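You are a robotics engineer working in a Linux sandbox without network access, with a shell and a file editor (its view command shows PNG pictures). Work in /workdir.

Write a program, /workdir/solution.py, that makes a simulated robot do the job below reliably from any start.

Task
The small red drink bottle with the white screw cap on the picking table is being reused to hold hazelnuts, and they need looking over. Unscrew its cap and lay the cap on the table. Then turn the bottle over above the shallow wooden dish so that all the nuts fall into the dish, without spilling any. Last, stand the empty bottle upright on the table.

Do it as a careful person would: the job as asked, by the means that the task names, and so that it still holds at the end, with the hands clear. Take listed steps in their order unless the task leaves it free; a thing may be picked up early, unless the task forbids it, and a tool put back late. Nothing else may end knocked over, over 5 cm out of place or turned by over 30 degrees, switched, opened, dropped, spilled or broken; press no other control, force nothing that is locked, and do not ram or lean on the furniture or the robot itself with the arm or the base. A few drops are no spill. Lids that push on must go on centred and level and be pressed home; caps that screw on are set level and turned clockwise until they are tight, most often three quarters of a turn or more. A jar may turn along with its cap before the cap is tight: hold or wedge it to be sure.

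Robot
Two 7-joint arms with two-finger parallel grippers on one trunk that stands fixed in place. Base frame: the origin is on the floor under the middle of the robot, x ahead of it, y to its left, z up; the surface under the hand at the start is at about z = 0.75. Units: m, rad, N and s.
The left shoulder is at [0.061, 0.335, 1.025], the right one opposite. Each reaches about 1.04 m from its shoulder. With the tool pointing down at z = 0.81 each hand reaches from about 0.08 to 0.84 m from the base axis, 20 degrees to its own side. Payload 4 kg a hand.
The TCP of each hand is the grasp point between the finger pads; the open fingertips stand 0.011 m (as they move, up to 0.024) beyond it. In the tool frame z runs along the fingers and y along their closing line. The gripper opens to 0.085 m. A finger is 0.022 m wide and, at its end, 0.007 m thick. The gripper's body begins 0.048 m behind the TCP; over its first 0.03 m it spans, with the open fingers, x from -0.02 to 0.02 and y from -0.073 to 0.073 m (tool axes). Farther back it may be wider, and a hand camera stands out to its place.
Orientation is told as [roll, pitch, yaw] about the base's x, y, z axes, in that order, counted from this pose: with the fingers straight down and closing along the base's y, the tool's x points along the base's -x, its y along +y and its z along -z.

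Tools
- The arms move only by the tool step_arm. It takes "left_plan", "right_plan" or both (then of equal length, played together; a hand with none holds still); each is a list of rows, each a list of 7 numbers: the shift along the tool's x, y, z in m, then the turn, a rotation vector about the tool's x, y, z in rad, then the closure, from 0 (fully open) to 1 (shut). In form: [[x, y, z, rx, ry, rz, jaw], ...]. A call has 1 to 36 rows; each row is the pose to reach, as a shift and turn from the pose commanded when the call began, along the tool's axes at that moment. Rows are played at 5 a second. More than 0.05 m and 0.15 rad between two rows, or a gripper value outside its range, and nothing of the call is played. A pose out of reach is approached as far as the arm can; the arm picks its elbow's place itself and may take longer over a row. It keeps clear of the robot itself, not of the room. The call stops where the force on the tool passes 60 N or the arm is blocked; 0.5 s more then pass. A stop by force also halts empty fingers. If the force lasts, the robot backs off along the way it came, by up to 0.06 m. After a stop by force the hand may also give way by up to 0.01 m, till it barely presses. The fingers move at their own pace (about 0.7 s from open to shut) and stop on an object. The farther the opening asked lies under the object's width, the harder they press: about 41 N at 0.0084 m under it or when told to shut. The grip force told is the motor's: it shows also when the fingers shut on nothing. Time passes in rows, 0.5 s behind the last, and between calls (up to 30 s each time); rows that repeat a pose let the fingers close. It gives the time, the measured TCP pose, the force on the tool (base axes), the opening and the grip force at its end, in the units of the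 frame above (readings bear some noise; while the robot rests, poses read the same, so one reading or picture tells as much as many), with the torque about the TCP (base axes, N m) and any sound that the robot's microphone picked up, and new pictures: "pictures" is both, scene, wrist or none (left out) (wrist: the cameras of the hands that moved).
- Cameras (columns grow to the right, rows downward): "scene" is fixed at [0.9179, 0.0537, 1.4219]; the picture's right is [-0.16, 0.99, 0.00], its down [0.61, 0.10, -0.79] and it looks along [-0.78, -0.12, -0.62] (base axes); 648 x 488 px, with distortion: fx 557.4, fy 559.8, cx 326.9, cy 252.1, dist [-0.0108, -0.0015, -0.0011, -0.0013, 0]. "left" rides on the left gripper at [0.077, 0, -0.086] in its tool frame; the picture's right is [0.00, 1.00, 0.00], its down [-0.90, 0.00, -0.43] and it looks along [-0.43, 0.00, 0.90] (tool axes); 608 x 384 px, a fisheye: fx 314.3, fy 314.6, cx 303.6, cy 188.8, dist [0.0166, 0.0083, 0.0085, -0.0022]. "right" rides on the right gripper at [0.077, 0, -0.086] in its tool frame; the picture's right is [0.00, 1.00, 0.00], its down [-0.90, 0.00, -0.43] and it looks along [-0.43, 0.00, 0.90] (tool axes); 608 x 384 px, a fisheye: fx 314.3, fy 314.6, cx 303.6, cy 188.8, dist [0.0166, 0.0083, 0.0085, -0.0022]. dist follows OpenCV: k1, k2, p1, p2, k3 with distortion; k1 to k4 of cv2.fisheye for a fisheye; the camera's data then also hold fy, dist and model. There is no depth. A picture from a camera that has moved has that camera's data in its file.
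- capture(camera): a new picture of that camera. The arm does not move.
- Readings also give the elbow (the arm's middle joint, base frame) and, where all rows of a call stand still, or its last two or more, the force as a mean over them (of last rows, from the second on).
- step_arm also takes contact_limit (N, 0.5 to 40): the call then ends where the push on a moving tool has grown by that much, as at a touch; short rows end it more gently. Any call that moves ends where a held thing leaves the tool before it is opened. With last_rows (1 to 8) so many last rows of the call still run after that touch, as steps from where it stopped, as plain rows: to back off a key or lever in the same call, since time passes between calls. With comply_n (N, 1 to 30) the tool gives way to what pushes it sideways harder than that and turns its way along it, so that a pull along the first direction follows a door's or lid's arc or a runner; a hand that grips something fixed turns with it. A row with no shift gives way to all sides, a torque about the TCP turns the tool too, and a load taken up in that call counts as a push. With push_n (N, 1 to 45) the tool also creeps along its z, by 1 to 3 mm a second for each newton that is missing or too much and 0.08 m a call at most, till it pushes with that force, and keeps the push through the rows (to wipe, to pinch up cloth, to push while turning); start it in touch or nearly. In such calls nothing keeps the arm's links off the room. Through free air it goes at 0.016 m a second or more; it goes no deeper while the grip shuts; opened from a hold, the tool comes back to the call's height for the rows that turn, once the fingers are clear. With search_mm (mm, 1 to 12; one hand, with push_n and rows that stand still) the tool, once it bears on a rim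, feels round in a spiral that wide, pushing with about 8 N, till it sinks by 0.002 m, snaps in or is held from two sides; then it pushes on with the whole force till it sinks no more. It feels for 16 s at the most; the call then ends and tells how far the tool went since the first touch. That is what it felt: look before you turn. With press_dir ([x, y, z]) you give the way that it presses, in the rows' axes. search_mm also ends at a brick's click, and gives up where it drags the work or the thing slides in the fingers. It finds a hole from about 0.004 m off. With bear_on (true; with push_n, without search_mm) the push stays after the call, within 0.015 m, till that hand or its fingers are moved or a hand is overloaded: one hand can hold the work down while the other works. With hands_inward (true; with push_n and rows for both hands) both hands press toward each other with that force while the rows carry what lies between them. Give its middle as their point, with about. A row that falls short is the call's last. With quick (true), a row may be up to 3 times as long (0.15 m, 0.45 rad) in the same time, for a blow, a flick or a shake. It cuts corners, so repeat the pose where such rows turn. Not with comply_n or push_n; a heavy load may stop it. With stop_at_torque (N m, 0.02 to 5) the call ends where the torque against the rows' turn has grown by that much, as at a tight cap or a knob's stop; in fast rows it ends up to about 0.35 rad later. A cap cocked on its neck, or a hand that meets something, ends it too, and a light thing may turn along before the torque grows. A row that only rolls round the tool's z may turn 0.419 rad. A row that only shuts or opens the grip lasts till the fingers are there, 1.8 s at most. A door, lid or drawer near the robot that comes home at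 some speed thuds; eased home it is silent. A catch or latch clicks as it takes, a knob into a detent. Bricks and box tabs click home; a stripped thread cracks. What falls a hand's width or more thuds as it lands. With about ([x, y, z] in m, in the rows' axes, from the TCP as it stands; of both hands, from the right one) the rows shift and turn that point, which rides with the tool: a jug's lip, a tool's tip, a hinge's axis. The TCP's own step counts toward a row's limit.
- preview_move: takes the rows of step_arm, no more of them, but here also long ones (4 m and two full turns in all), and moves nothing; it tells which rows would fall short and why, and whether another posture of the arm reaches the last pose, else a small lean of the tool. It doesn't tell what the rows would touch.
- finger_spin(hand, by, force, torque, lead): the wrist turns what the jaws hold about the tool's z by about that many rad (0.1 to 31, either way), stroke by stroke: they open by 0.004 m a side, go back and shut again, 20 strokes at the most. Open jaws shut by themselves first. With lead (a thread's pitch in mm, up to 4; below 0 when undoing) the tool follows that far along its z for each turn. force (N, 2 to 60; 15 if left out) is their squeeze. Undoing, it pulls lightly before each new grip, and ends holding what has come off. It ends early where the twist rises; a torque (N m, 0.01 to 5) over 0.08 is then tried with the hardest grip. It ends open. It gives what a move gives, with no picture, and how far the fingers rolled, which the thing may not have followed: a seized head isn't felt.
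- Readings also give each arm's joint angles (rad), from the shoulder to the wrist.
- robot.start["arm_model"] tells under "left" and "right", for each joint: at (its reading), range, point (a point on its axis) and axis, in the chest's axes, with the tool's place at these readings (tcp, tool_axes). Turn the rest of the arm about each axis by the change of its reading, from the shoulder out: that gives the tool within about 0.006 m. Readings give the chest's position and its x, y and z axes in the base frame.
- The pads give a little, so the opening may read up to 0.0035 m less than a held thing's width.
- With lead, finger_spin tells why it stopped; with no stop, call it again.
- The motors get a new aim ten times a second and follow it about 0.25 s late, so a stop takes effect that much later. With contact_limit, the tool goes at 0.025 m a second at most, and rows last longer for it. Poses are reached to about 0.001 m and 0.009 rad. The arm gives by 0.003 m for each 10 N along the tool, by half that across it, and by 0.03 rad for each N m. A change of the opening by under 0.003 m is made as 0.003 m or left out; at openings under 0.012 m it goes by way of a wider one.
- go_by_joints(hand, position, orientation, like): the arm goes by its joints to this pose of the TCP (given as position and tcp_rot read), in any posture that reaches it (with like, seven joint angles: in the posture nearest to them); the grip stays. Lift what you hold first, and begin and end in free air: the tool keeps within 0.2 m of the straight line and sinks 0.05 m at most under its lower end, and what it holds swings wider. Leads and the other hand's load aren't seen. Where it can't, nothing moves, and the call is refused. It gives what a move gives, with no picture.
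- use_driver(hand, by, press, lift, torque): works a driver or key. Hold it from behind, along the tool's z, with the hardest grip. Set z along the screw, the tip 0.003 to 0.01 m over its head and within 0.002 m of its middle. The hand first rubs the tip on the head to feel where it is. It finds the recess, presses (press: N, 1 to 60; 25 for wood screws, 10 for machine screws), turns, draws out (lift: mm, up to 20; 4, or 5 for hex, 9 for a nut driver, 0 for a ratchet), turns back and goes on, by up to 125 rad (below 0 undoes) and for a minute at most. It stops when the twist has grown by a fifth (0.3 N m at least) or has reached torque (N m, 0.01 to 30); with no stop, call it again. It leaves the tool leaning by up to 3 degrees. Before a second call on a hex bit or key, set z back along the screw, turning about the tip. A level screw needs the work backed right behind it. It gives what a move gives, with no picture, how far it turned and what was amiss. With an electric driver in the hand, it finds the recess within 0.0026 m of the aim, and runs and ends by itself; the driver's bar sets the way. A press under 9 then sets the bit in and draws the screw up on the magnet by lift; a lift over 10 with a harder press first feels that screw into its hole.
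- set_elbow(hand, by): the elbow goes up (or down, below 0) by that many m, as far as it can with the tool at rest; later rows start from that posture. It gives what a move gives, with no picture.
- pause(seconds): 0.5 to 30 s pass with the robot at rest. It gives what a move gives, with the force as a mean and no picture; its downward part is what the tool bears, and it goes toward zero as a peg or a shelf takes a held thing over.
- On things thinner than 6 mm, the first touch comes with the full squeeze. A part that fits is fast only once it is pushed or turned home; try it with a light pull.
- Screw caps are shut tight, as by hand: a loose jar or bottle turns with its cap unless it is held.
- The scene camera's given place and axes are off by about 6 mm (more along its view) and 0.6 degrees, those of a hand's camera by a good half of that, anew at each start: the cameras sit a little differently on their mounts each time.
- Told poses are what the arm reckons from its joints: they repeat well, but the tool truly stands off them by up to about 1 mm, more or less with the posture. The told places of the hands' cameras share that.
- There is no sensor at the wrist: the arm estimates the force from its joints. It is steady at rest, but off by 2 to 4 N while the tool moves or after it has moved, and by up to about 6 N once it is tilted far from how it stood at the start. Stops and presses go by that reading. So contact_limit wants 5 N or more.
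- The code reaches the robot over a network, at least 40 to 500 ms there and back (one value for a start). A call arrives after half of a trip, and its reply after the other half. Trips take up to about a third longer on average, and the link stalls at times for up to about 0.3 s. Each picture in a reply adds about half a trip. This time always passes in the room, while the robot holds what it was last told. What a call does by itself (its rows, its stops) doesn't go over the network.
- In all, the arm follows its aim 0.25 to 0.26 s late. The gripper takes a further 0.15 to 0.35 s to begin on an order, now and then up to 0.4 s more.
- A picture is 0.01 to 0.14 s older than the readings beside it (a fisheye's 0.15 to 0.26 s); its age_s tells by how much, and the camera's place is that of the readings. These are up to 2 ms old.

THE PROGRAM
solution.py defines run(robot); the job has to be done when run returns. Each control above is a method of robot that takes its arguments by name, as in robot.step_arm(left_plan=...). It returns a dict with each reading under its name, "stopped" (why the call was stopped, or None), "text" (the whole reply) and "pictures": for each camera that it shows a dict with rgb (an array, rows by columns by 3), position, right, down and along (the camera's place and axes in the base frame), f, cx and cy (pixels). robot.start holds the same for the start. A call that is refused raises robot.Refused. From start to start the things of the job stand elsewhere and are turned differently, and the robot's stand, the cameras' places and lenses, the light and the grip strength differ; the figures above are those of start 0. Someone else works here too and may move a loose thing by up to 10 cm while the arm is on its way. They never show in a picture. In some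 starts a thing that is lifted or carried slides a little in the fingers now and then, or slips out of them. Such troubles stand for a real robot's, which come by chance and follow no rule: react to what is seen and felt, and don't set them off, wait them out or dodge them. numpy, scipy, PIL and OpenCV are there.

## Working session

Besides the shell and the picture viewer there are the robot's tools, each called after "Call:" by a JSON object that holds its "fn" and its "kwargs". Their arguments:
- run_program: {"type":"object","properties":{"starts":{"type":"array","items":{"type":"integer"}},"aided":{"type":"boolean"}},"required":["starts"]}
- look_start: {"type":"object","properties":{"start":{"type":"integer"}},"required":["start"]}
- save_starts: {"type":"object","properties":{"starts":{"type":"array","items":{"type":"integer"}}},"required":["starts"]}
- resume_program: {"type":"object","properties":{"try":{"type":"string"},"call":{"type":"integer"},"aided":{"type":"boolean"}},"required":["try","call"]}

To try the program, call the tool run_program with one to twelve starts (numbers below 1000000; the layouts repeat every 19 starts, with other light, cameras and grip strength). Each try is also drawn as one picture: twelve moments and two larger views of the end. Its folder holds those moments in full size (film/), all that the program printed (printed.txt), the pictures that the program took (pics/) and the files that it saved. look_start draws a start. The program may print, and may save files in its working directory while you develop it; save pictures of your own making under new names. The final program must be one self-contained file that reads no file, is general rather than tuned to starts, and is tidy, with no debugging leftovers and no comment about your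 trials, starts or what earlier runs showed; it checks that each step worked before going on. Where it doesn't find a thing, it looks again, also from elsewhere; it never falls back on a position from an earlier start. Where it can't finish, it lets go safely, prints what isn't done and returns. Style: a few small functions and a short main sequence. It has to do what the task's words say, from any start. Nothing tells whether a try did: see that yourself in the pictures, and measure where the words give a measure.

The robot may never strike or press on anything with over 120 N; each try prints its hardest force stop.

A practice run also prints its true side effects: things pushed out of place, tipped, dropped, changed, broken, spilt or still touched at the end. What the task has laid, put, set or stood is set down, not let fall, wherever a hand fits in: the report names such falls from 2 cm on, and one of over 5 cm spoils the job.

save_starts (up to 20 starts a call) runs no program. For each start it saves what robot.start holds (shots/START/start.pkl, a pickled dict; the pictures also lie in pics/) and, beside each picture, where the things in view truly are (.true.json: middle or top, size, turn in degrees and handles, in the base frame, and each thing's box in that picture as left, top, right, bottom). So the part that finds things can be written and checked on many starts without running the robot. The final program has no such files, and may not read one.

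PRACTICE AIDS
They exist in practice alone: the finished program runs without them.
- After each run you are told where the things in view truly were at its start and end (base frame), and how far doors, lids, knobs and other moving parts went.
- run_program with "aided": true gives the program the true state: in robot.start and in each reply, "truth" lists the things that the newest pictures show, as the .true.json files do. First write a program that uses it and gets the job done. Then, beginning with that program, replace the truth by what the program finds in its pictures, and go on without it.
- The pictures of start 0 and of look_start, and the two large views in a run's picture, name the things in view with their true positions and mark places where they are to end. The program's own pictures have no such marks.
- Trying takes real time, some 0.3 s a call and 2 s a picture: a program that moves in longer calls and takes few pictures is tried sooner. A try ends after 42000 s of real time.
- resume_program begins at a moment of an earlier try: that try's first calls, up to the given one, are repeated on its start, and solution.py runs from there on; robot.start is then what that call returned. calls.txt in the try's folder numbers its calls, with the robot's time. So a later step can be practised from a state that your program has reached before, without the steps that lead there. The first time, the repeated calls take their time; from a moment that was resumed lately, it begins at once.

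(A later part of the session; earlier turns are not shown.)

```bash
cd /workdir && cat solution.py | sed -n 420,820p
```

```text
    def look(self):
        return self.robot.capture(camera=self.name)["pictures"][self.name]

    def look_at(self, xy, height=0.38, aside=0.0):
        """A picture of this place from above, leaning over where it is far away."""
        aim = xy - [0.06, 0]
        way = aim + [0, aside] - SHOULDER[self.name]
        eye = above(SHOULDER[self.name] + unit(way) * np.clip(np.linalg.norm(way), 0.28, 0.85 - height), height)
        along = unit(above(aim) - eye)
        sideways = unit(np.cross(along, [-1, 0, 0]))
        self.travel(eye, np.column_stack([np.cross(sideways, along), sideways, along]))
        return self.look()

    def search(self, find, what, near=None):
        """Look over the table, at each place from two sides, until find(pictures) has a result."""
        places = np.array([(0.45, 0.12), (0.7, 0.1), (0.3, 0.05), (0.45, 0.35), (0.7, 0.35)]) * [1, self.side]
        for xy in places if near is None else [near, *places]:
            self.views = [self.look_at(xy, aside=aside * self.side) for aside in (-0.08, 0.1)]
            found = find(self.views)
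            if found is not None:
                return found
        raise Failed(f"the {what} was not found")


# ---------------------------------------------------------------- the job

class Job:
    """The steps of the job. Each can be called again after a trouble and goes on from what it then finds."""

    def __init__(self, robot):
        self.robot = robot
        self.left, self.right = Hand(robot, "left"), Hand(robot, "right")
        self.bottle = self.dish = self.cap = None  # places on the table; the cap has one once it is off
        self.room = self.far_edge = None
        self.foot = self.axis = None  # of the held bottle, in the left tool's frame

    # -- the table and the dish

    def survey(self):
        for hand in (self.left, self.right):
            hand.withdraw()
            hand.jump(above([0.42, 0.22 * hand.side], 0.38), downward(), DOWN_POSTURE)
        self.right.park()
        self.bottle = self.left.search(lambda pics: find_bottle(pics, True), "bottle").foot[:2]
        self.left.park()
        self.dish = self.right.search(lambda pics: find_dish(pics[0]), "dish")
        table = np.any([bare_table(pic, self.dish) for pic in self.left.views + self.right.views], axis=0)
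        self.room = room_on(table, self.bottle)
        self.far_edge = np.median([MAP[strip > 0, 0, 0].max() for strip in self.room.T if strip.any()])

    def free_spot(self, wish, allowed):
        """The allowed place on the table that is nearest to the wish, keeping off edges and other things."""
        cost = distance(MAP, wish) + 3 * np.maximum(0.09 - self.room, 0)
        cost[~(allowed & (self.room > 0.045))] = np.inf
        if np.isinf(cost.min()):
            raise Failed("no free place was found on the table")
        return MAP[np.unravel_index(cost.argmin(), cost.shape)]

    def watch_dish(self):
        """Put the right camera over the dish, following the dish if it has been moved."""
        for _ in range(3):
            dish = find_dish(self.right.look_at(self.dish, 0.3, aside=-0.13), self.dish)
            if dish is None:
                dish = self.right.search(lambda pics: find_dish(pics[0]), "dish", self.dish)
            moved, self.dish = distance(dish, self.dish), dish
            if moved < 0.02:
                return

    def check_dish(self, pic):
        dish = find_dish(pic, self.dish)
        if dish is None or distance(dish, self.dish) > 0.012:
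            raise Failed("the dish is not where it was")

    # -- the bottle

    def heading(self, xy, wish=None):
        """The left hand's heading at this place, with its wrist kept off whatever stands behind the table."""
        spare = np.clip((self.far_edge - 0.09 - xy[0]) / 0.43, -1, 1)
        return max(heading_to(xy) if wish is None else wish, -np.pi / 2 - np.arcsin(spare))

    def keep_hold(self, foot, axis):
        self.foot, self.axis = (foot - self.left.pos) @ self.left.rot, axis @ self.left.rot

    def grasp_standing_bottle(self, stages):
        """Come at the bottle in stages, looking after each; stop where it is not as expected."""
        left, rot = self.left, across(UP, level(self.heading(self.bottle)))
        for back, lift in stages:
            pos = above(self.bottle, GRIP_HEIGHT + lift) - back * rot[:, 2]
            if left.height > 0.3:
                left.jump(pos, rot, LEVEL_POSTURE)
            else:
                left.move(pos, rot, step=0.025 if lift else 0.015)
            seen = check_bottle(left.look(), self.bottle, self.cap is None)
            if seen is None:
                return
            self.bottle = seen if back else self.bottle
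        left.grip()
        self.keep_hold(above(self.bottle), UP)

    def place_to_pinch(self, fit):
        """Where along the lying bottle the fingers miss the dish's rim, and how far they open there."""
        for along, opening in ((GRIP_HEIGHT, 0.072), (0.135, 0.056), (0.015, 0.072)):
            fingers = fit.foot + along * fit.axis + np.outer([-1, 1], np.cross(fit.axis, UP)) * (opening / 2 + 0.009)
            if distance(fingers, self.dish).min() > DISH_RADIUS + 0.014:
                return along, opening
        raise Failed("the fallen bottle lies too near the dish")

    def grasp_lying_bottle(self, fit):
        """Take a fallen bottle from above and turn it upright in the air, or first draw it away from the dish."""
        left, like = self.left, DOWN_POSTURE[:6] + [0]
        inward = np.minimum(self.bottle, [self.far_edge - 0.17, np.inf])
        left.jump(above(inward, 0.18), across(fit.axis, -UP), like)
        if left.feel(above(self.bottle, 0.18) - left.pos, limit=10):
            raise Failed("the fallen bottle cannot be reached")
        guess = [*self.bottle, GRIP_HEIGHT * np.arctan2(fit.axis[1], fit.axis[0])]
        fit = fit_bottle([left.look()], lying, guess, self.cap is None)
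        if fit.red < 0.6 or distance(fit.foot + GRIP_HEIGHT * fit.axis, self.bottle) > 0.02:
            return
        along, opening = self.place_to_pinch(fit)
        left.grip(opening)
        left.move(above(fit.foot + along * fit.axis, 0.18), across(fit.axis, -UP))
        if left.feel(-0.15 * UP, limit=8):
            raise Failed("the fallen bottle cannot be reached")
        left.grip()
        self.keep_hold(fit.foot, fit.axis)
        if along == GRIP_HEIGHT and left.holds(BODY_WIDTH):
            left.follow([(above(xy, 0.18), left.rot) for xy in (left.pos, inward)])
            left.jump(left.pos, across(level(self.heading(inward)), -UP), like)
            left.jump(*self.upright_pose(inward, 0.11), LEVEL_POSTURE)
        else:
            left.move(above(left.pos[:2] + 0.05 * unit(self.bottle - self.dish), left.height), step=0.005)
            left.grip(OPEN)

    def take_bottle(self):
        for _ in range(4):
            if self.left.holds(BODY_WIDTH):
                return
            self.release_bottle()
            self.right.park()
            fit = self.left.search(lambda pics: find_bottle(pics, self.cap is None), "bottle", self.bottle)
            self.bottle = (fit.foot + GRIP_HEIGHT * fit.axis)[:2]
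            if fit.axis[2] > 0.5:
                self.grasp_standing_bottle(APPROACH)
            else:
                self.grasp_lying_bottle(fit)
        if not self.left.holds(BODY_WIDTH):
            raise Failed("the bottle could not be taken")

    def upright_pose(self, xy, height, heading=None):
        """Pose with the bottle's foot at this place, as upright as leaves the gripper room over the table."""
        ahead = level(self.heading(xy) if heading is None else heading)
        for lean in np.radians(np.arange(0, 13, 2)):
            rot = across(UP, ahead, np.arctan2(-self.axis[2], self.axis[0]) + lean)
            if ((GRIPPER - self.foot) @ rot[2]).min() > 0.004:
                break
        return above(xy, height) - rot @ self.foot, rot

    def carry(self, xy, heading=None):
        """Take the bottle to this place, upright and low, on the left hand's side of the dish."""
        left = self.left
        left.rise(CARRY_HEIGHT + np.linalg.norm(self.foot))
        left.raise_elbow()
        beside_dish = np.array([left.pos[0], max(left.pos[1], self.dish[1] + 0.14)])
        left.follow([self.upright_pose(beside_dish, CARRY_HEIGHT), self.upright_pose(xy, CARRY_HEIGHT, heading)])

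    def set_bottle_down(self, xy):
        self.bottle = xy
        if not (self.left.feel(-0.025 * UP, limit=12) or self.left.feel(-0.06 * UP)):
            raise Failed("the bottle was not felt to touch the table")
        self.left.grip(OPEN)

    def release_bottle(self):
        """Let go and withdraw. A bottle that hangs in the fingers is first put back where it last stood."""
        left = self.left
        if left.jaw == 1 and not left.holds(BODY_WIDTH):  # it may have slid until they caught its neck
            left.grip()
            self.foot = self.foot - (self.foot @ self.axis + NECK_HEIGHT) * self.axis
        if left.held and (left.height + left.rot[2] @ self.foot > 0.01 or left.rot[2] @ self.axis < 0.97):
            self.carry(self.bottle)
            self.set_bottle_down(self.bottle)
        left.withdraw()

    def stand_bottle(self, allowed=True):
        """Stand the held bottle on the nearest allowed place that leaves it and the hand clear of dish and cap."""
        self.watch_dish()
        for along_hand in ([0, 0], [0, 0.09]):
            allowed = allowed & (distance(MAP + along_hand, self.dish) > 0.16)
            allowed = allowed & (self.cap is None or distance(MAP + along_hand, self.cap) > 0.11)
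        spot = self.free_spot(self.left.pos, allowed & (MAP[..., 1] > self.dish[1]))
        self.carry(spot)
        self.check_dish(self.right.look())
        self.set_bottle_down(spot)

    # -- the cap

    def hold_bottle_for_right_hand(self):
        self.take_bottle()
        if distance(self.bottle, SHOULDER["right"]) > 0.62 or self.left.height > GRIP_HEIGHT + 0.01:
            self.stand_bottle(distance(MAP, SHOULDER["right"]) < 0.6)
            self.grasp_standing_bottle(APPROACH[-1:])
            if not self.left.holds(BODY_WIDTH):
                raise Failed("the bottle was not gripped")

    def unscrew(self):
        self.right.withdraw()
        self.hold_bottle_for_right_hand()
        self.watch_dish()
        right, seen = self.right, []
        for yaw in (-np.pi / 2 - 1.5, -np.pi / 2 + 1.5):  # views from opposite sides cancel the camera's offset
            right.follow([(above(self.bottle, 0.23), downward(angle)) for angle in (-np.pi / 2, yaw)], step=0.035)
            seen.append(check_bottle(right.look(), self.bottle, True))
            if seen[-1] is None:
                raise Failed("the cap was not seen")
        self.bottle = np.mean(seen, axis=0)
        self.keep_hold(above(self.bottle), UP)
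        right.move(above(self.bottle, CAP_GRIP_HEIGHT), step=0.015)
        right.grip()
        if not right.holds(CAP_WIDTH):
            raise Failed("the cap was not gripped")
        right.spin_off()
        self.cap = self.bottle
        if right.feel(0.025 * UP, limit=12):
            self.cap = None
            raise Failed("the cap did not come off")

    def find_cap(self, pics):
        return find_cap(pics, self.room > 0)

    def fetch_cap(self):
        """Pick up the cap that has slipped out of the fingers, or take it off the bottle again."""
        right = self.right
        right.park()
        self.left.park()
        if fit_bottle([right.look_at(self.bottle, 0.3)], standing, self.bottle, True).white > 0.85:
            self.cap = None
            return self.unscrew()
        self.cap = right.search(self.find_cap, "cap", self.cap)
        if distance(self.cap, self.bottle) < 0.14:
            self.take_bottle()
            self.stand_bottle(distance(MAP, self.cap) > 0.16)
            self.left.park()
            self.cap = right.search(self.find_cap, "cap", self.cap)
        right.move(above(self.cap, 0.2), downward())
        seen = self.find_cap([right.look()])
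        if seen is None or distance(seen, self.cap) > 0.02:
            raise Failed("the cap is not where it was")
        right.grip(0.065)
        right.move(above(seen, 0.055))
        right.feel(-0.05 * UP)
        right.move(right.pos + 0.007 * UP)
        right.grip()
        right.rise(0.185)

    def lay_cap(self):
        right, left = self.right, self.left
        if not right.holds(CAP_WIDTH):
            raise Failed("the cap is not in the hand")
        allowed = (abs(distance(MAP, SHOULDER["right"]) - 0.45) < 0.17) & (distance(MAP, self.dish) > 0.17)
        for point in [self.bottle] + [left.pos - back * left.rot[:, 2] for back in (0.1, 0.2, 0.3)]:
            allowed &= distance(MAP, point) > 0.17
        for point in np.linspace(self.bottle, self.waiting_pose()[0][:2], 10):
            allowed &= distance(MAP, point) > 0.08
        self.cap = self.free_spot(right.pos[:2] - 0.1, allowed)
        right.move(above(self.cap, right.height), downward())
        dish = find_dish(right.look())
        if dish is not None and distance(dish, self.cap) < 0.14:
            self.dish = dish
            raise Failed("the dish is not where it was")
        right.move(above(self.cap, 0.04))
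        if not right.feel(-0.032 * UP):
            raise Failed("the cap was not felt to touch the table")
        right.withdraw()

    def remove_cap(self):
        if self.cap is None:
            self.unscrew()
        elif not self.right.holds(CAP_WIDTH):
            self.fetch_cap()
        self.lay_cap()
        seen = self.find_cap([self.right.look()])
        if seen is None or distance(seen, self.cap) > 0.03:
            raise Failed("the cap was not seen on the table")

    # -- pouring

    def pouring_heading(self):
        wish = np.interp(self.dish[0], [0.3, 0.5], np.radians([-110, -90]))
        in_reach = np.clip(wish, heading_to(self.dish, 0.58), heading_to(self.dish, 0.40))
        return self.heading(self.dish - [0.06, 0], in_reach)

    def pouring_pose(self, roll, lift=0.0):
        """Pose with the bottle rolled by so many degrees and its mouth as low over the dish as is safe."""
        pitch = np.interp(roll, [0, 60, 110, 180], [12, 24, 24, 3])
        rot = across(UP, level(self.pouring_heading()), np.radians(pitch)) @ turn([0, 0, -np.radians(roll)])
        pos = above(self.dish - 0.008 * (rot @ self.axis)[:2]) - rot @ (self.foot + MOUTH_HEIGHT * self.axis)
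        bottle = rings(LABEL + BREAST + COLLAR + [(0.018, MOUTH_HEIGHT)], self.foot, self.axis)
        points = pos + np.vstack([bottle, GRIPPER]) @ rot.T
        floor = np.interp(distance(points, self.dish), *np.transpose(DISH_PROFILE))
        return pos + ((TABLE_Z + floor - points[:, 2]).max() + 0.01 + lift) * UP, rot

    def waiting_pose(self):
        """The bottle is tilted beside the dish, where the right camera sees them both."""
        pos, rot = self.pouring_pose(55)
        return pos - 0.1 * rot[:, 2] * [1, 1, 0], rot

    def measure_hold(self, pic):
        """How the bottle now lies in the left hand: it can slide and pivot between the pads."""
        left = self.left

        def held(values):
            axis = turn([0, values[2] / GRIP_HEIGHT, 0]) @ self.axis
            foot = self.foot + [values[0], 0, values[1]] + GRIP_HEIGHT * (self.axis - axis)
            return left.pos + left.rot @ foot, left.rot @ axis

        fit = fit_bottle([pic], held, [0, 0, 0], False)
        if fit.red < 0.6:
            raise Failed("the bottle was not seen in the hand")
        self.keep_hold(fit.foot, fit.axis)

    def inspect(self):
        """Check the bottle's hold and the dish's place; returns the pattern of the nuts in the dish."""
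        self.left.move(*self.waiting_pose())
        self.left.raise_elbow()
        pic = self.right.look()
        self.measure_hold(pic)
        self.check_dish(pic)
        return nut_pattern(pic, self.dish)

    def turn_over(self, lift):
        """Turn the bottle mouth down over the dish, shake it gently and turn it back."""
        left = self.left
        left.follow([self.pouring_pose(roll, lift) for roll in range(55, 98, 6)])
        left.raise_elbow()
        self.check_dish(self.right.look())
        left.follow([self.pouring_pose(roll, lift) for roll in range(100, 181, 4)]
                    + [self.pouring_pose(180, shake) for shake in (0.02, 0.01, 0.025)])
        left.follow([self.pouring_pose(roll, 0.02) for roll in range(175, 54, -5)])

    def pour(self):
        """Nuts can stick in the neck unseen, so turn the bottle over until a turn adds no more of them."""
        self.take_bottle()
        self.watch_dish()
        self.carry(self.waiting_pose()[0][:2] + [0, 0.03], self.pouring_heading())
        after = self.inspect()
        for _ in range(6):
            self.turn_over(0.012 if abs(after).max() > NUTS_SEEN else 0)
            before, after = after, self.inspect()
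            if abs(after).max() > NUTS_SEEN and abs(after - before).max() < NUT_ADDED:
                return
        raise Failed("the bottle was not seen to be empty")

    # -- the end

    def stand_empty_bottle(self):
        self.take_bottle()
        self.stand_bottle()
        self.left.withdraw()
        if check_bottle(self.left.look(), self.bottle, False) is None:
            raise Failed("the bottle was not seen standing")

    def clear_hands(self):
        """Set down whatever is still held and take both hands away."""
        if self.cap is not None and self.right.holds(CAP_WIDTH):
            self.lay_cap()
        self.right.park()
        self.release_bottle()
        self.left.park()


def attempt(robot, step):
    """Try a step several times; returns whether it worked."""
    for _ in range(8):
        try:
            step()
            return True
        except (Failed, robot.Refused) as why:
            print("Trouble:", why)
    return False


def run(robot):
    job = Job(robot)
    steps = [("find the bottle and the dish", job.survey),
             ("unscrew the cap and lay it on the table", job.remove_cap),
             ("pour the nuts into the dish", job.pour),
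             ("stand the bottle on the table", job.stand_empty_bottle)]
    while steps and attempt(robot, steps[0][1]):
        steps.pop(0)
    if not attempt(robot, job.clear_hands):
        steps.append(("take the hands clear", None))
    print("Not done: " + "; ".join(what for what, _ in steps) if steps else "Done.")
```

View /workdir/view/b.png

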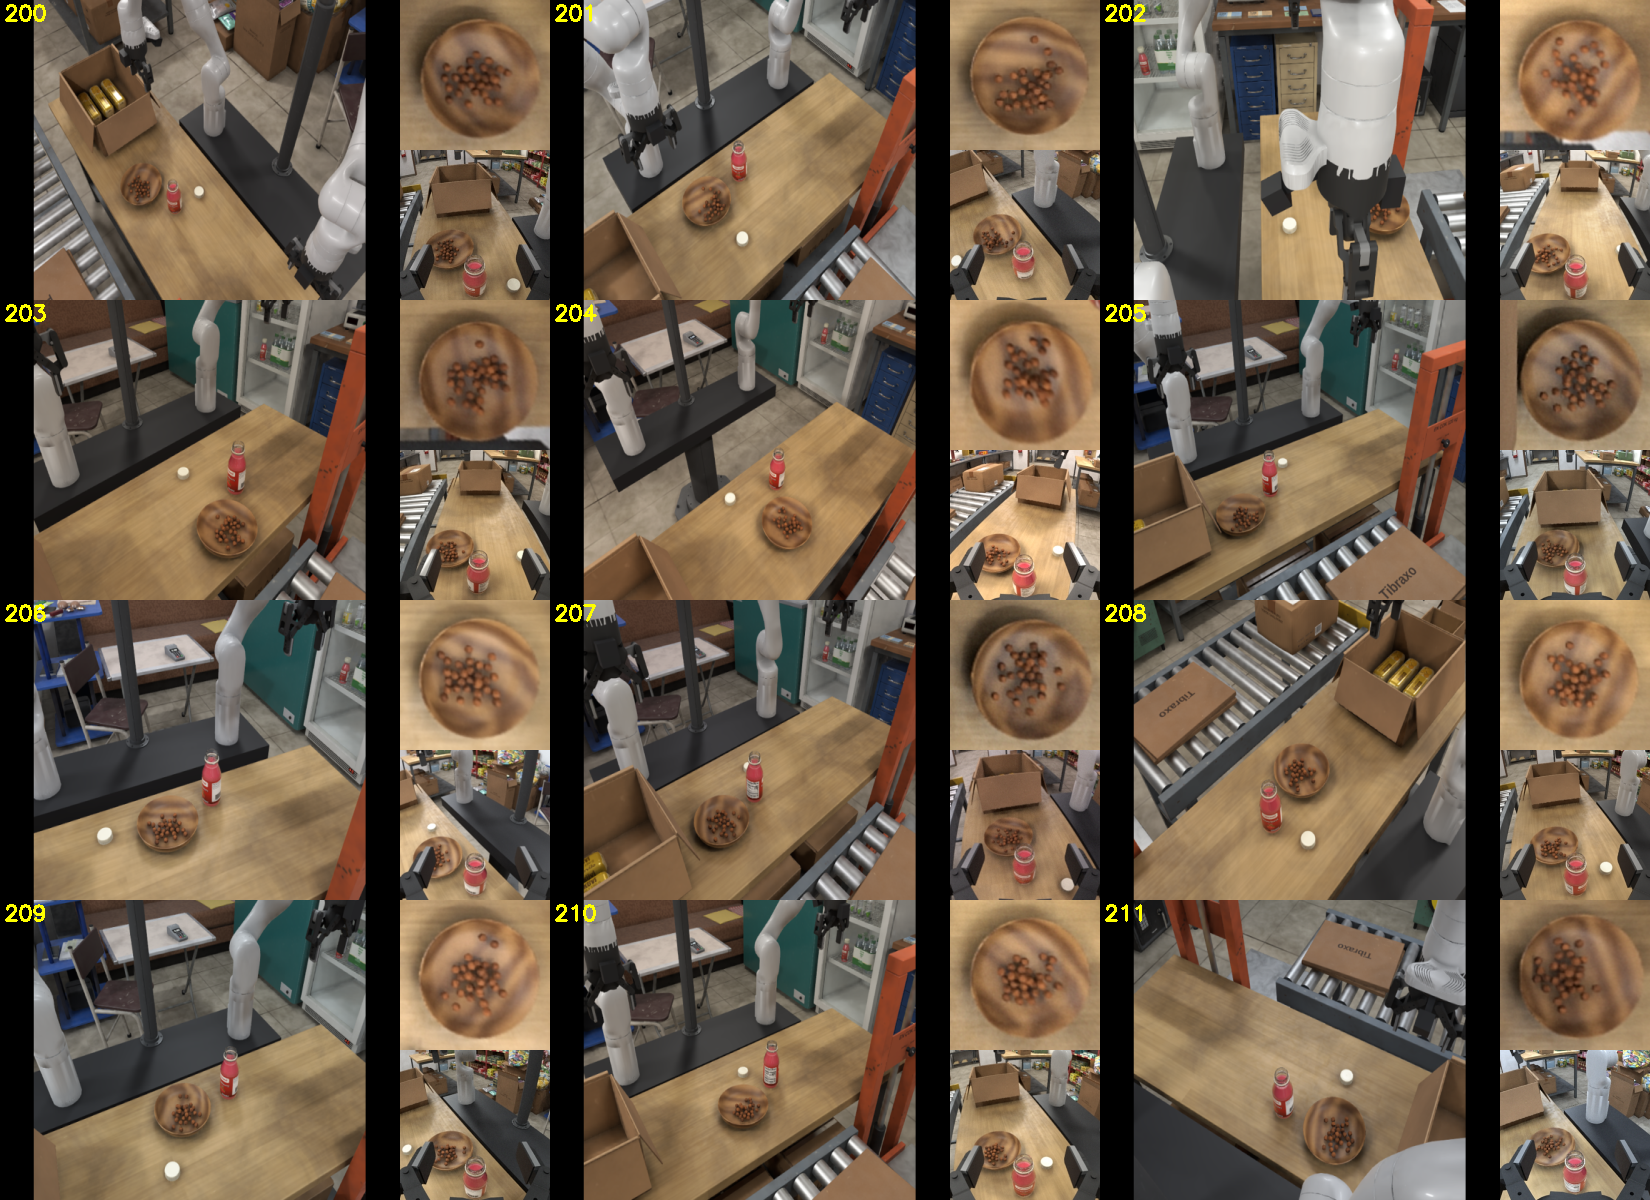

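Call:
{"fn": "run_program", "kwargs": {"starts": [212,213,214,215,216,217,218,219,220,221,222,223]}}

```text
start 212: the program ran to its end; ended at 216 s after 89 calls; force stops 0; side effects: none; picture: runs/028_start212/film.png
truly, at the start (base frame, m): smoothie bottle middle [0.553, 0.103, 0.824], turned -84.0 degrees; picking table top [0.4, -0.09, 0.75], turned 90.0 degrees; walnut dish middle [0.364, -0.041, 0.765], turned -178.0 degrees; lid middle [0.553, 0.103, 0.894], turned -84.0 degrees; cafe order carton right flap middle [0.4, -0.389, 0.862], turned to 250.1 degrees (shut 0.0, open 190.0)
truly, at the end (base frame, m): smoothie bottle middle [0.301, 0.106, 0.824], turned -129.0 degrees; picking table top [0.4, -0.09, 0.75], turned 90.0 degrees; walnut dish middle [0.364, -0.041, 0.765], turned -178.0 degrees; cafe order carton right flap middle [0.4, -0.389, 0.862], turned to 250.1 degrees (shut 0.0, open 190.0); cafe order carton rear flap middle [0.249, -0.58, 0.867], turned to 250.1 degrees (shut 0.0, open 190.0); cafe order carton middle [0.4, -0.58, 0.835], turned 90.0 degrees; cafe order carton front flap middle [0.551, -0.58, 0.867], turned to 250.1 degrees (shut 0.0, open 190.0); biscuit sleeve middle [0.35, -0.645, 0.78], turned 92.0 degrees; biscuit sleeve middle [0.414, -0.645, 0.78], turned 91.0 degrees
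truly, parts that move: cafe order carton right flap turns from 0 (shut) to 190 (open) degrees: 250.1 at the start, 250.1 to 250.1 on the way, 250.1 at the end; cafe order carton rear flap turns from 0 (shut) to 190 (open) degrees: 250.1 at the start, 250.1 to 250.1 on the way, 250.1 at the end; cafe order carton front flap turns from 0 (shut) to 190 (open) degrees: 250.1 at the start, 250.1 to 250.1 on the way, 250.1 at the end; roller conveyor fourteenth roller turns from 0 (shut) to 360 (open) degrees: 0 at the start, 0 to 0 on the way, 0 at the end; roller conveyor thirteenth roller turns from 0 (shut) to 360 (open) degrees: 0 at the start, 0 to 0 on the way, 0 at the end; roller conveyor twelfth roller turns from 0 (shut) to 360 (open) degrees: 0 at the start, 0 to 0 on the way, 0 at the end; roller conveyor eleventh roller turns from 0 (shut) to 360 (open) degrees: 0 at the start, 0 to 0 on the way, 0 at the end; roller conveyor tenth roller turns from 0 (shut) to 360 (open) degrees: 0 at the start, 0 to 0 on the way, 0 at the end
Done.

start 213: the program ran to its end; ended at 215 s after 80 calls; force stops 0; side effects: none; picture: runs/028_start213/film.png
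truly, at the start (base frame, m): smoothie bottle middle [0.305, -0.061, 0.824], turned 164.0 degrees; picking table top [0.4, -0.19, 0.75], turned 90.0 degrees; walnut dish middle [0.437, -0.275, 0.765], turned 168.0 degrees; lid middle [0.305, -0.061, 0.894], turned 164.0 degrees; cafe order carton right flap middle [0.4, -0.489, 0.862], turned to 250.1 degrees (shut 0.0, open 190.0); cafe order carton front flap middle [0.551, -0.68, 0.867], turned to 250.1 degrees (shut 0.0, open 190.0); cafe order carton rear flap middle [0.249, -0.68, 0.867], turned to 250.1 degrees (shut 0.0, open 190.0); cafe order carton middle [0.4, -0.68, 0.835], turned 90.0 degrees
truly, at the end (base frame, m): smoothie bottle middle [0.358, -0.137, 0.824], turned 175.0 degrees; picking table top [0.4, -0.19, 0.75], turned 90.0 degrees; walnut dish middle [0.437, -0.275, 0.765], turned 168.0 degrees; cafe order carton right flap middle [0.4, -0.489, 0.862], turned to 250.1 degrees (shut 0.0, open 190.0); cafe order carton rear flap middle [0.249, -0.68, 0.867], turned to 250.1 degrees (shut 0.0, open 190.0); cafe order carton middle [0.4, -0.68, 0.835], turned 90.0 degrees; cafe order carton front flap middle [0.551, -0.68, 0.867], turned to 250.1 degrees (shut 0.0, open 190.0)
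truly, parts that move: cafe order carton right flap turns from 0 (shut) to 190 (open) degrees: 250.1 at the start, 250.1 to 250.1 on the way, 250.1 at the end; cafe order carton front flap turns from 0 (shut) to 190 (open) degrees: 250.1 at the start, 250.1 to 250.1 on the way, 250.1 at the end; cafe order carton rear flap turns from 0 (shut) to 190 (open) degrees: 250.1 at the start, 250.1 to 250.1 on the way, 250.1 at the end; station order carton rear flap turns from 0 (shut) to 140 (open) degrees: -0 at the start, -0 to -0 on the way, -0 at the end
Done.

start 214: the program ran to its end; ended at 239 s after 95 calls; force stops 0; side effects: none; picture: runs/028_start214/film.png
truly, at the start (base frame, m): smoothie bottle middle [0.394, 0.248, 0.824], turned 45.0 degrees; picking table top [0.4, -0.19, 0.75], turned 90.0 degrees; walnut dish middle [0.338, -0.214, 0.765], turned -141.0 degrees; lid middle [0.394, 0.248, 0.894], turned 45.0 degrees; platform lift release valve middle [0.696, 0.38, 0.89], turned to 0.0 degrees (shut 0.0, open 90.0)
truly, at the end (base frame, m): smoothie bottle middle [0.3, -0.054, 0.824], turned 24.0 degrees; picking table top [0.4, -0.19, 0.75], turned 90.0 degrees; walnut dish middle [0.338, -0.214, 0.765], turned -141.0 degrees; cafe order carton right flap middle [0.4, -0.488, 0.862], turned to 250.1 degrees (shut 0.0, open 190.0); platform lift release valve middle [0.696, 0.38, 0.89], turned to 0.0 degrees (shut 0.0, open 90.0); cafe order carton rear flap middle [0.249, -0.68, 0.867], turned to 250.1 degrees (shut 0.0, open 190.0); cafe order carton middle [0.4, -0.68, 0.835], turned 90.0 degrees; cafe order carton front flap middle [0.552, -0.68, 0.867], turned to 250.1 degrees (shut 0.0, open 190.0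)
truly, parts that move: platform lift release valve turns from 0 (shut) to 90 (open) degrees: 0 at the start, 0 to 0 on the way, 0 at the end; cafe order carton right flap turns from 0 (shut) to 190 (open) degrees: 250.1 at the start, 250.1 to 250.1 on the way, 250.1 at the end; cafe order carton rear flap turns from 0 (shut) to 190 (open) degrees: 250.1 at the start, 250.1 to 250.1 on the way, 250.1 at the end; cafe order carton front flap turns from 0 (shut) to 190 (open) degrees: 250.1 at the start, 250.1 to 250.1 on the way, 250.1 at the end
Done.

start 215: the program ran to its end; ended at 236 s after 105 calls; force stops 0; side effects: none; picture: runs/028_start215/film.png
truly, at the start (base frame, m): smoothie bottle middle [0.348, 0.105, 0.824], turned -44.0 degrees; picking table top [0.4, -0.19, 0.75], turned 90.0 degrees; walnut dish middle [0.542, -0.326, 0.765], turned 70.0 degrees; lid middle [0.348, 0.105, 0.894], turned -44.0 degrees; cafe order carton right flap middle [0.4, -0.489, 0.862], turned to 250.1 degrees (shut 0.0, open 190.0)
truly, at the end (base frame, m): smoothie bottle middle [0.429, -0.21, 0.824], turned -15.0 degrees; picking table top [0.4, -0.19, 0.75], turned 90.0 degrees; walnut dish middle [0.542, -0.326, 0.765], turned 70.0 degrees; cafe order carton right flap middle [0.4, -0.489, 0.862], turned to 250.1 degrees (shut 0.0, open 190.0); cafe order carton rear flap middle [0.249, -0.68, 0.867], turned to 250.1 degrees (shut 0.0, open 190.0); cafe order carton middle [0.4, -0.68, 0.835], turned 90.0 degrees; cafe order carton front flap middle [0.551, -0.68, 0.867], turned to 250.1 degrees (shut 0.0, open 190.0)
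truly, parts that move: cafe order carton right flap turns from 0 (shut) to 190 (open) degrees: 250.1 at the start, 250.1 to 250.1 on the way, 250.1 at the end; cafe order carton rear flap turns from 0 (shut) to 190 (open) degrees: 250.1 at the start, 250.1 to 250.1 on the way, 250.1 at the end; cafe order carton front flap turns from 0 (shut) to 190 (open) degrees: 250.1 at the start, 250.1 to 250.1 on the way, 250.1 at the end; roller conveyor eighth roller turns from 0 (shut) to 360 (open) degrees: 0 at the start, 0 to 0 on the way, 0 at the end; roller conveyor ninth roller turns from 0 (shut) to 360 (open) degrees: 0 at the start, 0 to 0 on the way, 0 at the end; roller conveyor seventh roller turns from 0 (shut) to 360 (open) degrees: 0 at the start, 0 to 0 on the way, 0 at the end
Trouble: what the left hand held has slipped
Done.

start 216: the program ran to its end; ended at 193 s after 79 calls; force stops 0; side effects: none; picture: runs/028_start216/film.png
truly, at the start (base frame, m): smoothie bottle middle [0.496, 0.095, 0.824], turned 86.0 degrees; picking table top [0.4, -0.14, 0.75], turned 90.0 degrees; walnut dish middle [0.528, -0.31, 0.765], turned 36.0 degrees; lid middle [0.496, 0.095, 0.894], turned 86.0 degrees; cafe order carton right flap middle [0.4, -0.438, 0.862], turned to 250.1 degrees (shut 0.0, open 190.0); platform lift release valve middle [0.696, 0.43, 0.89], turned to 0.0 degrees (shut 0.0, open 90.0)
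truly, at the end (base frame, m): smoothie bottle middle [0.485, -0.157, 0.824], turned 84.0 degrees; picking table top [0.4, -0.14, 0.75], turned 90.0 degrees; walnut dish middle [0.528, -0.31, 0.765], turned 36.0 degrees; cafe order carton right flap middle [0.4, -0.438, 0.862], turned to 250.1 degrees (shut 0.0, open 190.0); cafe order carton rear flap middle [0.249, -0.63, 0.867], turned to 250.1 degrees (shut 0.0, open 190.0); cafe order carton middle [0.4, -0.63, 0.835], turned 90.0 degrees; cafe order carton front flap middle [0.552, -0.63, 0.867], turned to 250.1 degrees (shut 0.0, open 190.0); platform lift release valve middle [0.696, 0.43, 0.89], turned to 0.0 degrees (shut 0.0, open 90.0)
truly, parts that move: cafe order carton right flap turns from 0 (shut) to 190 (open) degrees: 250.1 at the start, 250.1 to 250.1 on the way, 250.1 at the end; platform lift release valve turns from 0 (shut) to 90 (open) degrees: 0 at the start, 0 to 0 on the way, 0 at the end; cafe order carton rear flap turns from 0 (shut) to 190 (open) degrees: 250.1 at the start, 250.1 to 250.1 on the way, 250.1 at the end; cafe order carton front flap turns from 0 (shut) to 190 (open) degrees: 250.1 at the start, 250.1 to 250.1 on the way, 250.1 at the end; roller conveyor fourteenth roller turns from 0 (shut) to 360 (open) degrees: 0 at the start, 0 to 0 on the way, 0 at the end; roller conveyor thirteenth roller turns from 0 (shut) to 360 (open) degrees: 0 at the start, 0 to 0 on the way, 0 at the end; station order carton front flap turns from 0 (shut) to 140 (open) degrees: -0 at the start, -0 to -0 on the way, -0 at the end; cafe order carton left flap turns from 0 (shut) to 190 (open) degrees: 250.1 at the start, 250.1 to 250.1 on the way, 250.1 at the end
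Done.

start 217: the program ran to its end; ended at 193 s after 90 calls; force stops 0; side effects: none; picture: runs/028_start217/film.png
truly, at the start (base frame, m): smoothie bottle middle [0.499, 0.209, 0.824], turned 172.0 degrees; picking table top [0.45, -0.09, 0.75], turned 90.0 degrees; walnut dish middle [0.467, -0.159, 0.765], turned -150.0 degrees; lid middle [0.499, 0.209, 0.894], turned 172.0 degrees; cafe order carton right flap middle [0.45, -0.389, 0.862], turned to 250.1 degrees (shut 0.0, open 190.0)
truly, at the end (base frame, m): smoothie bottle middle [0.425, -0.003, 0.824], turned 151.0 degrees; picking table top [0.45, -0.09, 0.75], turned 90.0 degrees; walnut dish middle [0.467, -0.159, 0.765], turned -150.0 degrees; cafe order carton right flap middle [0.45, -0.389, 0.862], turned to 250.1 degrees (shut 0.0, open 190.0); cafe order carton rear flap middle [0.299, -0.58, 0.867], turned to 250.1 degrees (shut 0.0, open 190.0); cafe order carton middle [0.45, -0.58, 0.835], turned 90.0 degrees; cafe order carton front flap middle [0.601, -0.58, 0.867], turned to 250.1 degrees (shut 0.0, open 190.0); biscuit sleeve middle [0.4, -0.645, 0.78], turned 92.0 degrees
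truly, parts that move: cafe order carton right flap turns from 0 (shut) to 190 (open) degrees: 250.1 at the start, 250.1 to 250.1 on the way, 250.1 at the end; cafe order carton rear flap turns from 0 (shut) to 190 (open) degrees: 250.1 at the start, 250.1 to 250.1 on the way, 250.1 at the end; cafe order carton front flap turns from 0 (shut) to 190 (open) degrees: 250.1 at the start, 250.1 to 250.1 on the way, 250.1 at the end; platform lift release valve turns from 0 (shut) to 90 (open) degrees: 0 at the start, 0 to 0 on the way, 0 at the end; station order carton right flap turns from 0 (shut) to 140 (open) degrees: -0 at the start, -0 to -0 on the way, -0 at the end
Done.

start 218: the program ran to its end; ended at 230 s after 83 calls; force stops 0; side effects: none; picture: runs/028_start218/film.png
truly, at the start (base frame, m): smoothie bottle middle [0.249, 0.074, 0.824], turned 167.0 degrees; picking table top [0.4, -0.14, 0.75], turned 90.0 degrees; walnut dish middle [0.409, -0.272, 0.765], turned -112.0 degrees; lid middle [0.249, 0.074, 0.894], turned 167.0 degrees; cafe order carton right flap middle [0.4, -0.438, 0.862], turned to 250.1 degrees (shut 0.0, open 190.0)
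truly, at the end (base frame, m): smoothie bottle middle [0.285, -0.17, 0.824], turned 180.0 degrees; picking table top [0.4, -0.14, 0.75], turned 90.0 degrees; walnut dish middle [0.409, -0.272, 0.765], turned -112.0 degrees; cafe order carton right flap middle [0.4, -0.438, 0.862], turned to 250.1 degrees (shut 0.0, open 190.0); cafe order carton rear flap middle [0.249, -0.63, 0.867], turned to 250.1 degrees (shut 0.0, open 190.0); cafe order carton middle [0.4, -0.63, 0.835], turned 90.0 degrees; cafe order carton front flap middle [0.552, -0.63, 0.867], turned to 250.1 degrees (shut 0.0, open 190.0); platform lift release valve middle [0.696, 0.43, 0.89], turned to 0.0 degrees (shut 0.0, open 90.0)
truly, parts that move: cafe order carton right flap turns from 0 (shut) to 190 (open) degrees: 250.1 at the start, 250.1 to 250.1 on the way, 250.1 at the end; platform lift release valve turns from 0 (shut) to 90 (open) degrees: 0 at the start, 0 to 0 on the way, 0 at the end; cafe order carton rear flap turns from 0 (shut) to 190 (open) degrees: 250.1 at the start, 250.1 to 250.1 on the way, 250.1 at the end; cafe order carton front flap turns from 0 (shut) to 190 (open) degrees: 250.1 at the start, 250.1 to 250.1 on the way, 250.1 at the end
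Done.

start 219: the program ran to its end; ended at 239 s after 82 calls; force stops 0; side effects: none; picture: runs/028_start219/film.png
truly, at the start (base frame, m): smoothie bottle middle [0.315, 0.071, 0.824], turned 109.0 degrees; picking table top [0.4, -0.19, 0.75], turned 90.0 degrees; walnut dish middle [0.472, -0.298, 0.765], turned -143.0 degrees; lid middle [0.315, 0.071, 0.894], turned 109.0 degrees; cafe order carton right flap middle [0.4, -0.488, 0.862], turned to 250.1 degrees (shut 0.0, open 190.0); platform lift release valve middle [0.696, 0.38, 0.89], turned to 0.0 degrees (shut 0.0, open 90.0); cafe order carton front flap middle [0.552, -0.68, 0.867], turned to 250.1 degrees (shut 0.0, open 190.0)
truly, at the end (base frame, m): smoothie bottle middle [0.408, -0.147, 0.824], turned 125.0 degrees; picking table top [0.4, -0.19, 0.75], turned 90.0 degrees; walnut dish middle [0.472, -0.298, 0.765], turned -143.0 degrees; cafe order carton right flap middle [0.4, -0.488, 0.862], turned to 250.1 degrees (shut 0.0, open 190.0); platform lift release valve middle [0.696, 0.38, 0.89], turned to 0.0 degrees (shut 0.0, open 90.0); cafe order carton rear flap middle [0.249, -0.68, 0.867], turned to 250.1 degrees (shut 0.0, open 190.0); cafe order carton middle [0.4, -0.68, 0.835], turned 90.0 degrees; cafe order carton front flap middle [0.552, -0.68, 0.867], turned to 250.1 degrees (shut 0.0, open 190.0); lid middle [0.298, -0.142, 0.757], turned 113.0 degrees
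truly, parts that move: cafe order carton right flap turns from 0 (shut) to 190 (open) degrees: 250.1 at the start, 250.1 to 250.1 on the way, 250.1 at the end; platform lift release valve turns from 0 (shut) to 90 (open) degrees: 0 at the start, 0 to 0 on the way, 0 at the end; cafe order carton front flap turns from 0 (shut) to 190 (open) degrees: 250.1 at the start, 250.1 to 250.1 on the way, 250.1 at the end; cafe order carton rear flap turns from 0 (shut) to 190 (open) degrees: 250.1 at the start, 250.1 to 250.1 on the way, 250.1 at the end; station order carton rear flap turns from 0 (shut) to 140 (open) degrees: -0 at the start, -0 to -0 on the way, -0 at the end; station order carton right flap turns from 0 (shut) to 140 (open) degrees: -0 at the start, -0 to -0 on the way, -0 at the end; station order carton front flap turns from 0 (shut) to 140 (open) degrees: -0 at the start, -0 to -0 on the way, -0 at the end; station order carton left flap turns from 0 (shut) to 140 (open) degrees: -0 at the start, -0 to -0 on the way, -0 at the end
Done.

start 220: the program ran to its end; ended at 188 s after 79 calls; force stops 0; side effects: none; picture: runs/028_start220/film.png
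truly, at the start (base frame, m): smoothie bottle middle [0.526, -0.053, 0.824], turned 84.0 degrees; picking table top [0.4, -0.19, 0.75], turned 90.0 degrees; walnut dish middle [0.323, -0.245, 0.765], turned 86.0 degrees; lid middle [0.526, -0.053, 0.894], turned 84.0 degrees; cafe order carton right flap middle [0.4, -0.488, 0.862], turned to 250.1 degrees (shut 0.0, open 190.0)
truly, at the end (base frame, m): smoothie bottle middle [0.308, -0.084, 0.824], turned 44.0 degrees; picking table top [0.4, -0.19, 0.75], turned 90.0 degrees; walnut dish middle [0.323, -0.245, 0.765], turned 86.0 degrees; cafe order carton right flap middle [0.4, -0.488, 0.862], turned to 250.1 degrees (shut 0.0, open 190.0); cafe order carton rear flap middle [0.249, -0.68, 0.867], turned to 250.1 degrees (shut 0.0, open 190.0); lid middle [0.495, -0.221, 0.757], turned 80.0 degrees; cafe order carton middle [0.4, -0.68, 0.835], turned 90.0 degrees; cafe order carton front flap middle [0.552, -0.68, 0.867], turned to 250.1 degrees (shut 0.0, open 190.0)
truly, parts that move: cafe order carton right flap turns from 0 (shut) to 190 (open) degrees: 250.1 at the start, 250.1 to 250.1 on the way, 250.1 at the end; cafe order carton rear flap turns from 0 (shut) to 190 (open) degrees: 250.1 at the start, 250.1 to 250.1 on the way, 250.1 at the end; cafe order carton front flap turns from 0 (shut) to 190 (open) degrees: 250.1 at the start, 250.1 to 250.1 on the way, 250.1 at the end; roller conveyor fourteenth roller turns from 0 (shut) to 360 (open) degrees: 0 at the start, 0 to 0 on the way, 0 at the end; roller conveyor thirteenth roller turns from 0 (shut) to 360 (open) degrees: 0 at the start, 0 to 0 on the way, 0 at the end; roller conveyor twelfth roller turns from 0 (shut) to 360 (open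) degrees: 0 at the start, 0 to 0 on the way, 0 at the end; roller conveyor eleventh roller turns from 0 (shut) to 360 (open) degrees: 0 at the start, 0 to 0 on the way, 0 at the end; roller conveyor tenth roller turns from 0 (shut) to 360 (open) degrees: 0 at the start, 0 to 0 on the way, 0 at the end
Done.

start 221: the program ran to its end; ended at 213 s after 79 calls; force stops 0; side effects: none; picture: runs/028_start221/film.png
truly, at the start (base frame, m): smoothie bottle middle [0.297, 0.194, 0.824], turned -52.0 degrees; picking table top [0.45, -0.19, 0.75], turned 90.0 degrees; walnut dish middle [0.58, 0.042, 0.765], turned -34.0 degrees; lid middle [0.297, 0.194, 0.894], turned -52.0 degrees; cafe order carton right flap middle [0.45, -0.488, 0.862], turned to 250.1 degrees (shut 0.0, open 190.0)
truly, at the end (base frame, m): smoothie bottle middle [0.445, 0.137, 0.824], turned -23.0 degrees; picking table top [0.45, -0.19, 0.75], turned 90.0 degrees; walnut dish middle [0.58, 0.042, 0.765], turned -34.0 degrees; cafe order carton right flap middle [0.45, -0.488, 0.862], turned to 250.1 degrees (shut 0.0, open 190.0); cafe order carton rear flap middle [0.299, -0.68, 0.867], turned to 250.1 degrees (shut 0.0, open 190.0); cafe order carton middle [0.45, -0.68, 0.835], turned 90.0 degrees
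truly, parts that move: cafe order carton right flap turns from 0 (shut) to 190 (open) degrees: 250.1 at the start, 250.1 to 250.1 on the way, 250.1 at the end; cafe order carton rear flap turns from 0 (shut) to 190 (open) degrees: 250.1 at the start, 250.1 to 250.1 on the way, 250.1 at the end; roller conveyor thirteenth roller turns from 0 (shut) to 360 (open) degrees: 0 at the start, 0 to 0 on the way, 0 at the end; roller conveyor fourteenth roller turns from 0 (shut) to 360 (open) degrees: 0 at the start, 0 to 0 on the way, 0 at the end
Done.

start 222: the program ran to its end; ended at 297 s after 115 calls; force stops 0; side effects: none; picture: runs/028_start222/film.png
truly, at the start (base frame, m): smoothie bottle middle [0.581, 0.215, 0.824], turned 18.0 degrees; picking table top [0.45, -0.19, 0.75], turned 90.0 degrees; walnut dish middle [0.585, -0.053, 0.765], turned 14.0 degrees; lid middle [0.581, 0.215, 0.894], turned 18.0 degrees; platform lift release valve middle [0.747, 0.38, 0.89], turned to 0.0 degrees (shut 0.0, open 90.0); cafe order carton right flap middle [0.45, -0.489, 0.862], turned to 250.1 degrees (shut 0.0, open 190.0)
truly, at the end (base frame, m): smoothie bottle middle [0.395, 0.326, 0.824], turned 47.0 degrees; picking table top [0.45, -0.19, 0.75], turned 90.0 degrees; walnut dish middle [0.585, -0.053, 0.765], turned 14.0 degrees; cafe order carton right flap middle [0.45, -0.489, 0.862], turned to 250.1 degrees (shut 0.0, open 190.0); cafe order carton rear flap middle [0.299, -0.68, 0.867], turned to 250.1 degrees (shut 0.0, open 190.0); cafe order carton middle [0.45, -0.68, 0.835], turned 90.0 degrees
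truly, parts that move: platform lift release valve turns from 0 (shut) to 90 (open) degrees: 0 at the start, 0 to 0 on the way, 0 at the end; cafe order carton right flap turns from 0 (shut) to 190 (open) degrees: 250.1 at the start, 250.1 to 250.1 on the way, 250.1 at the end; cafe order carton rear flap turns from 0 (shut) to 190 (open) degrees: 250.1 at the start, 250.1 to 250.1 on the way, 250.1 at the end; roller conveyor fourteenth roller turns from 0 (shut) to 360 (open) degrees: 0 at the start, 0 to 0 on the way, 0 at the end; beach order carton front flap turns from 0 (shut) to 140 (open) degrees: -0 at the start, -0 to -0 on the way, -0 at the end; beach order carton left flap turns from 0 (shut) to 140 (open) degrees: -0 at the start, -0 to -0 on the way, -0 at the end; station order carton right flap turns from 0 (shut) to 140 (open) degrees: -0 at the start, -0 to -0 on the way, -0 at the end; roller conveyor twelfth roller turns from 0 (shut) to 360 (open) degrees: 0 at the start, 0 to 0 on the way, 0 at the end
Trouble: what the left hand held has slipped
Done.

start 223: the program ran to its end; ended at 192 s after 89 calls; force stops 0; side effects: none; picture: runs/028_start223/film.png
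truly, at the start (base frame, m): smoothie bottle middle [0.645, 0.096, 0.824], turned 0.0 degrees; picking table top [0.7, -0.14, 0.75], turned 90.0 degrees; walnut dish middle [0.742, -0.065, 0.765], turned 21.0 degrees; lid middle [0.645, 0.096, 0.894], turned 0.0 degrees
truly, at the end (base frame, m): smoothie bottle middle [0.605, 0.021, 0.824], turned -9.0 degrees; picking table top [0.7, -0.14, 0.75], turned 90.0 degrees; walnut dish middle [0.742, -0.065, 0.765], turned 21.0 degrees; cafe order carton rear flap middle [0.549, -0.63, 0.867], turned to 250.1 degrees (shut 0.0, open 190.0); cafe order carton right flap middle [0.7, -0.438, 0.862], turned to 250.1 degrees (shut 0.0, open 190.0)
truly, parts that move: cafe order carton right flap turns from 0 (shut) to 190 (open) degrees: 250.1 at the start, 250.1 to 250.1 on the way, 250.1 at the end; cafe order carton rear flap turns from 0 (shut) to 190 (open) degrees: 250.1 at the start, 250.1 to 250.1 on the way, 250.1 at the end
Done.
```

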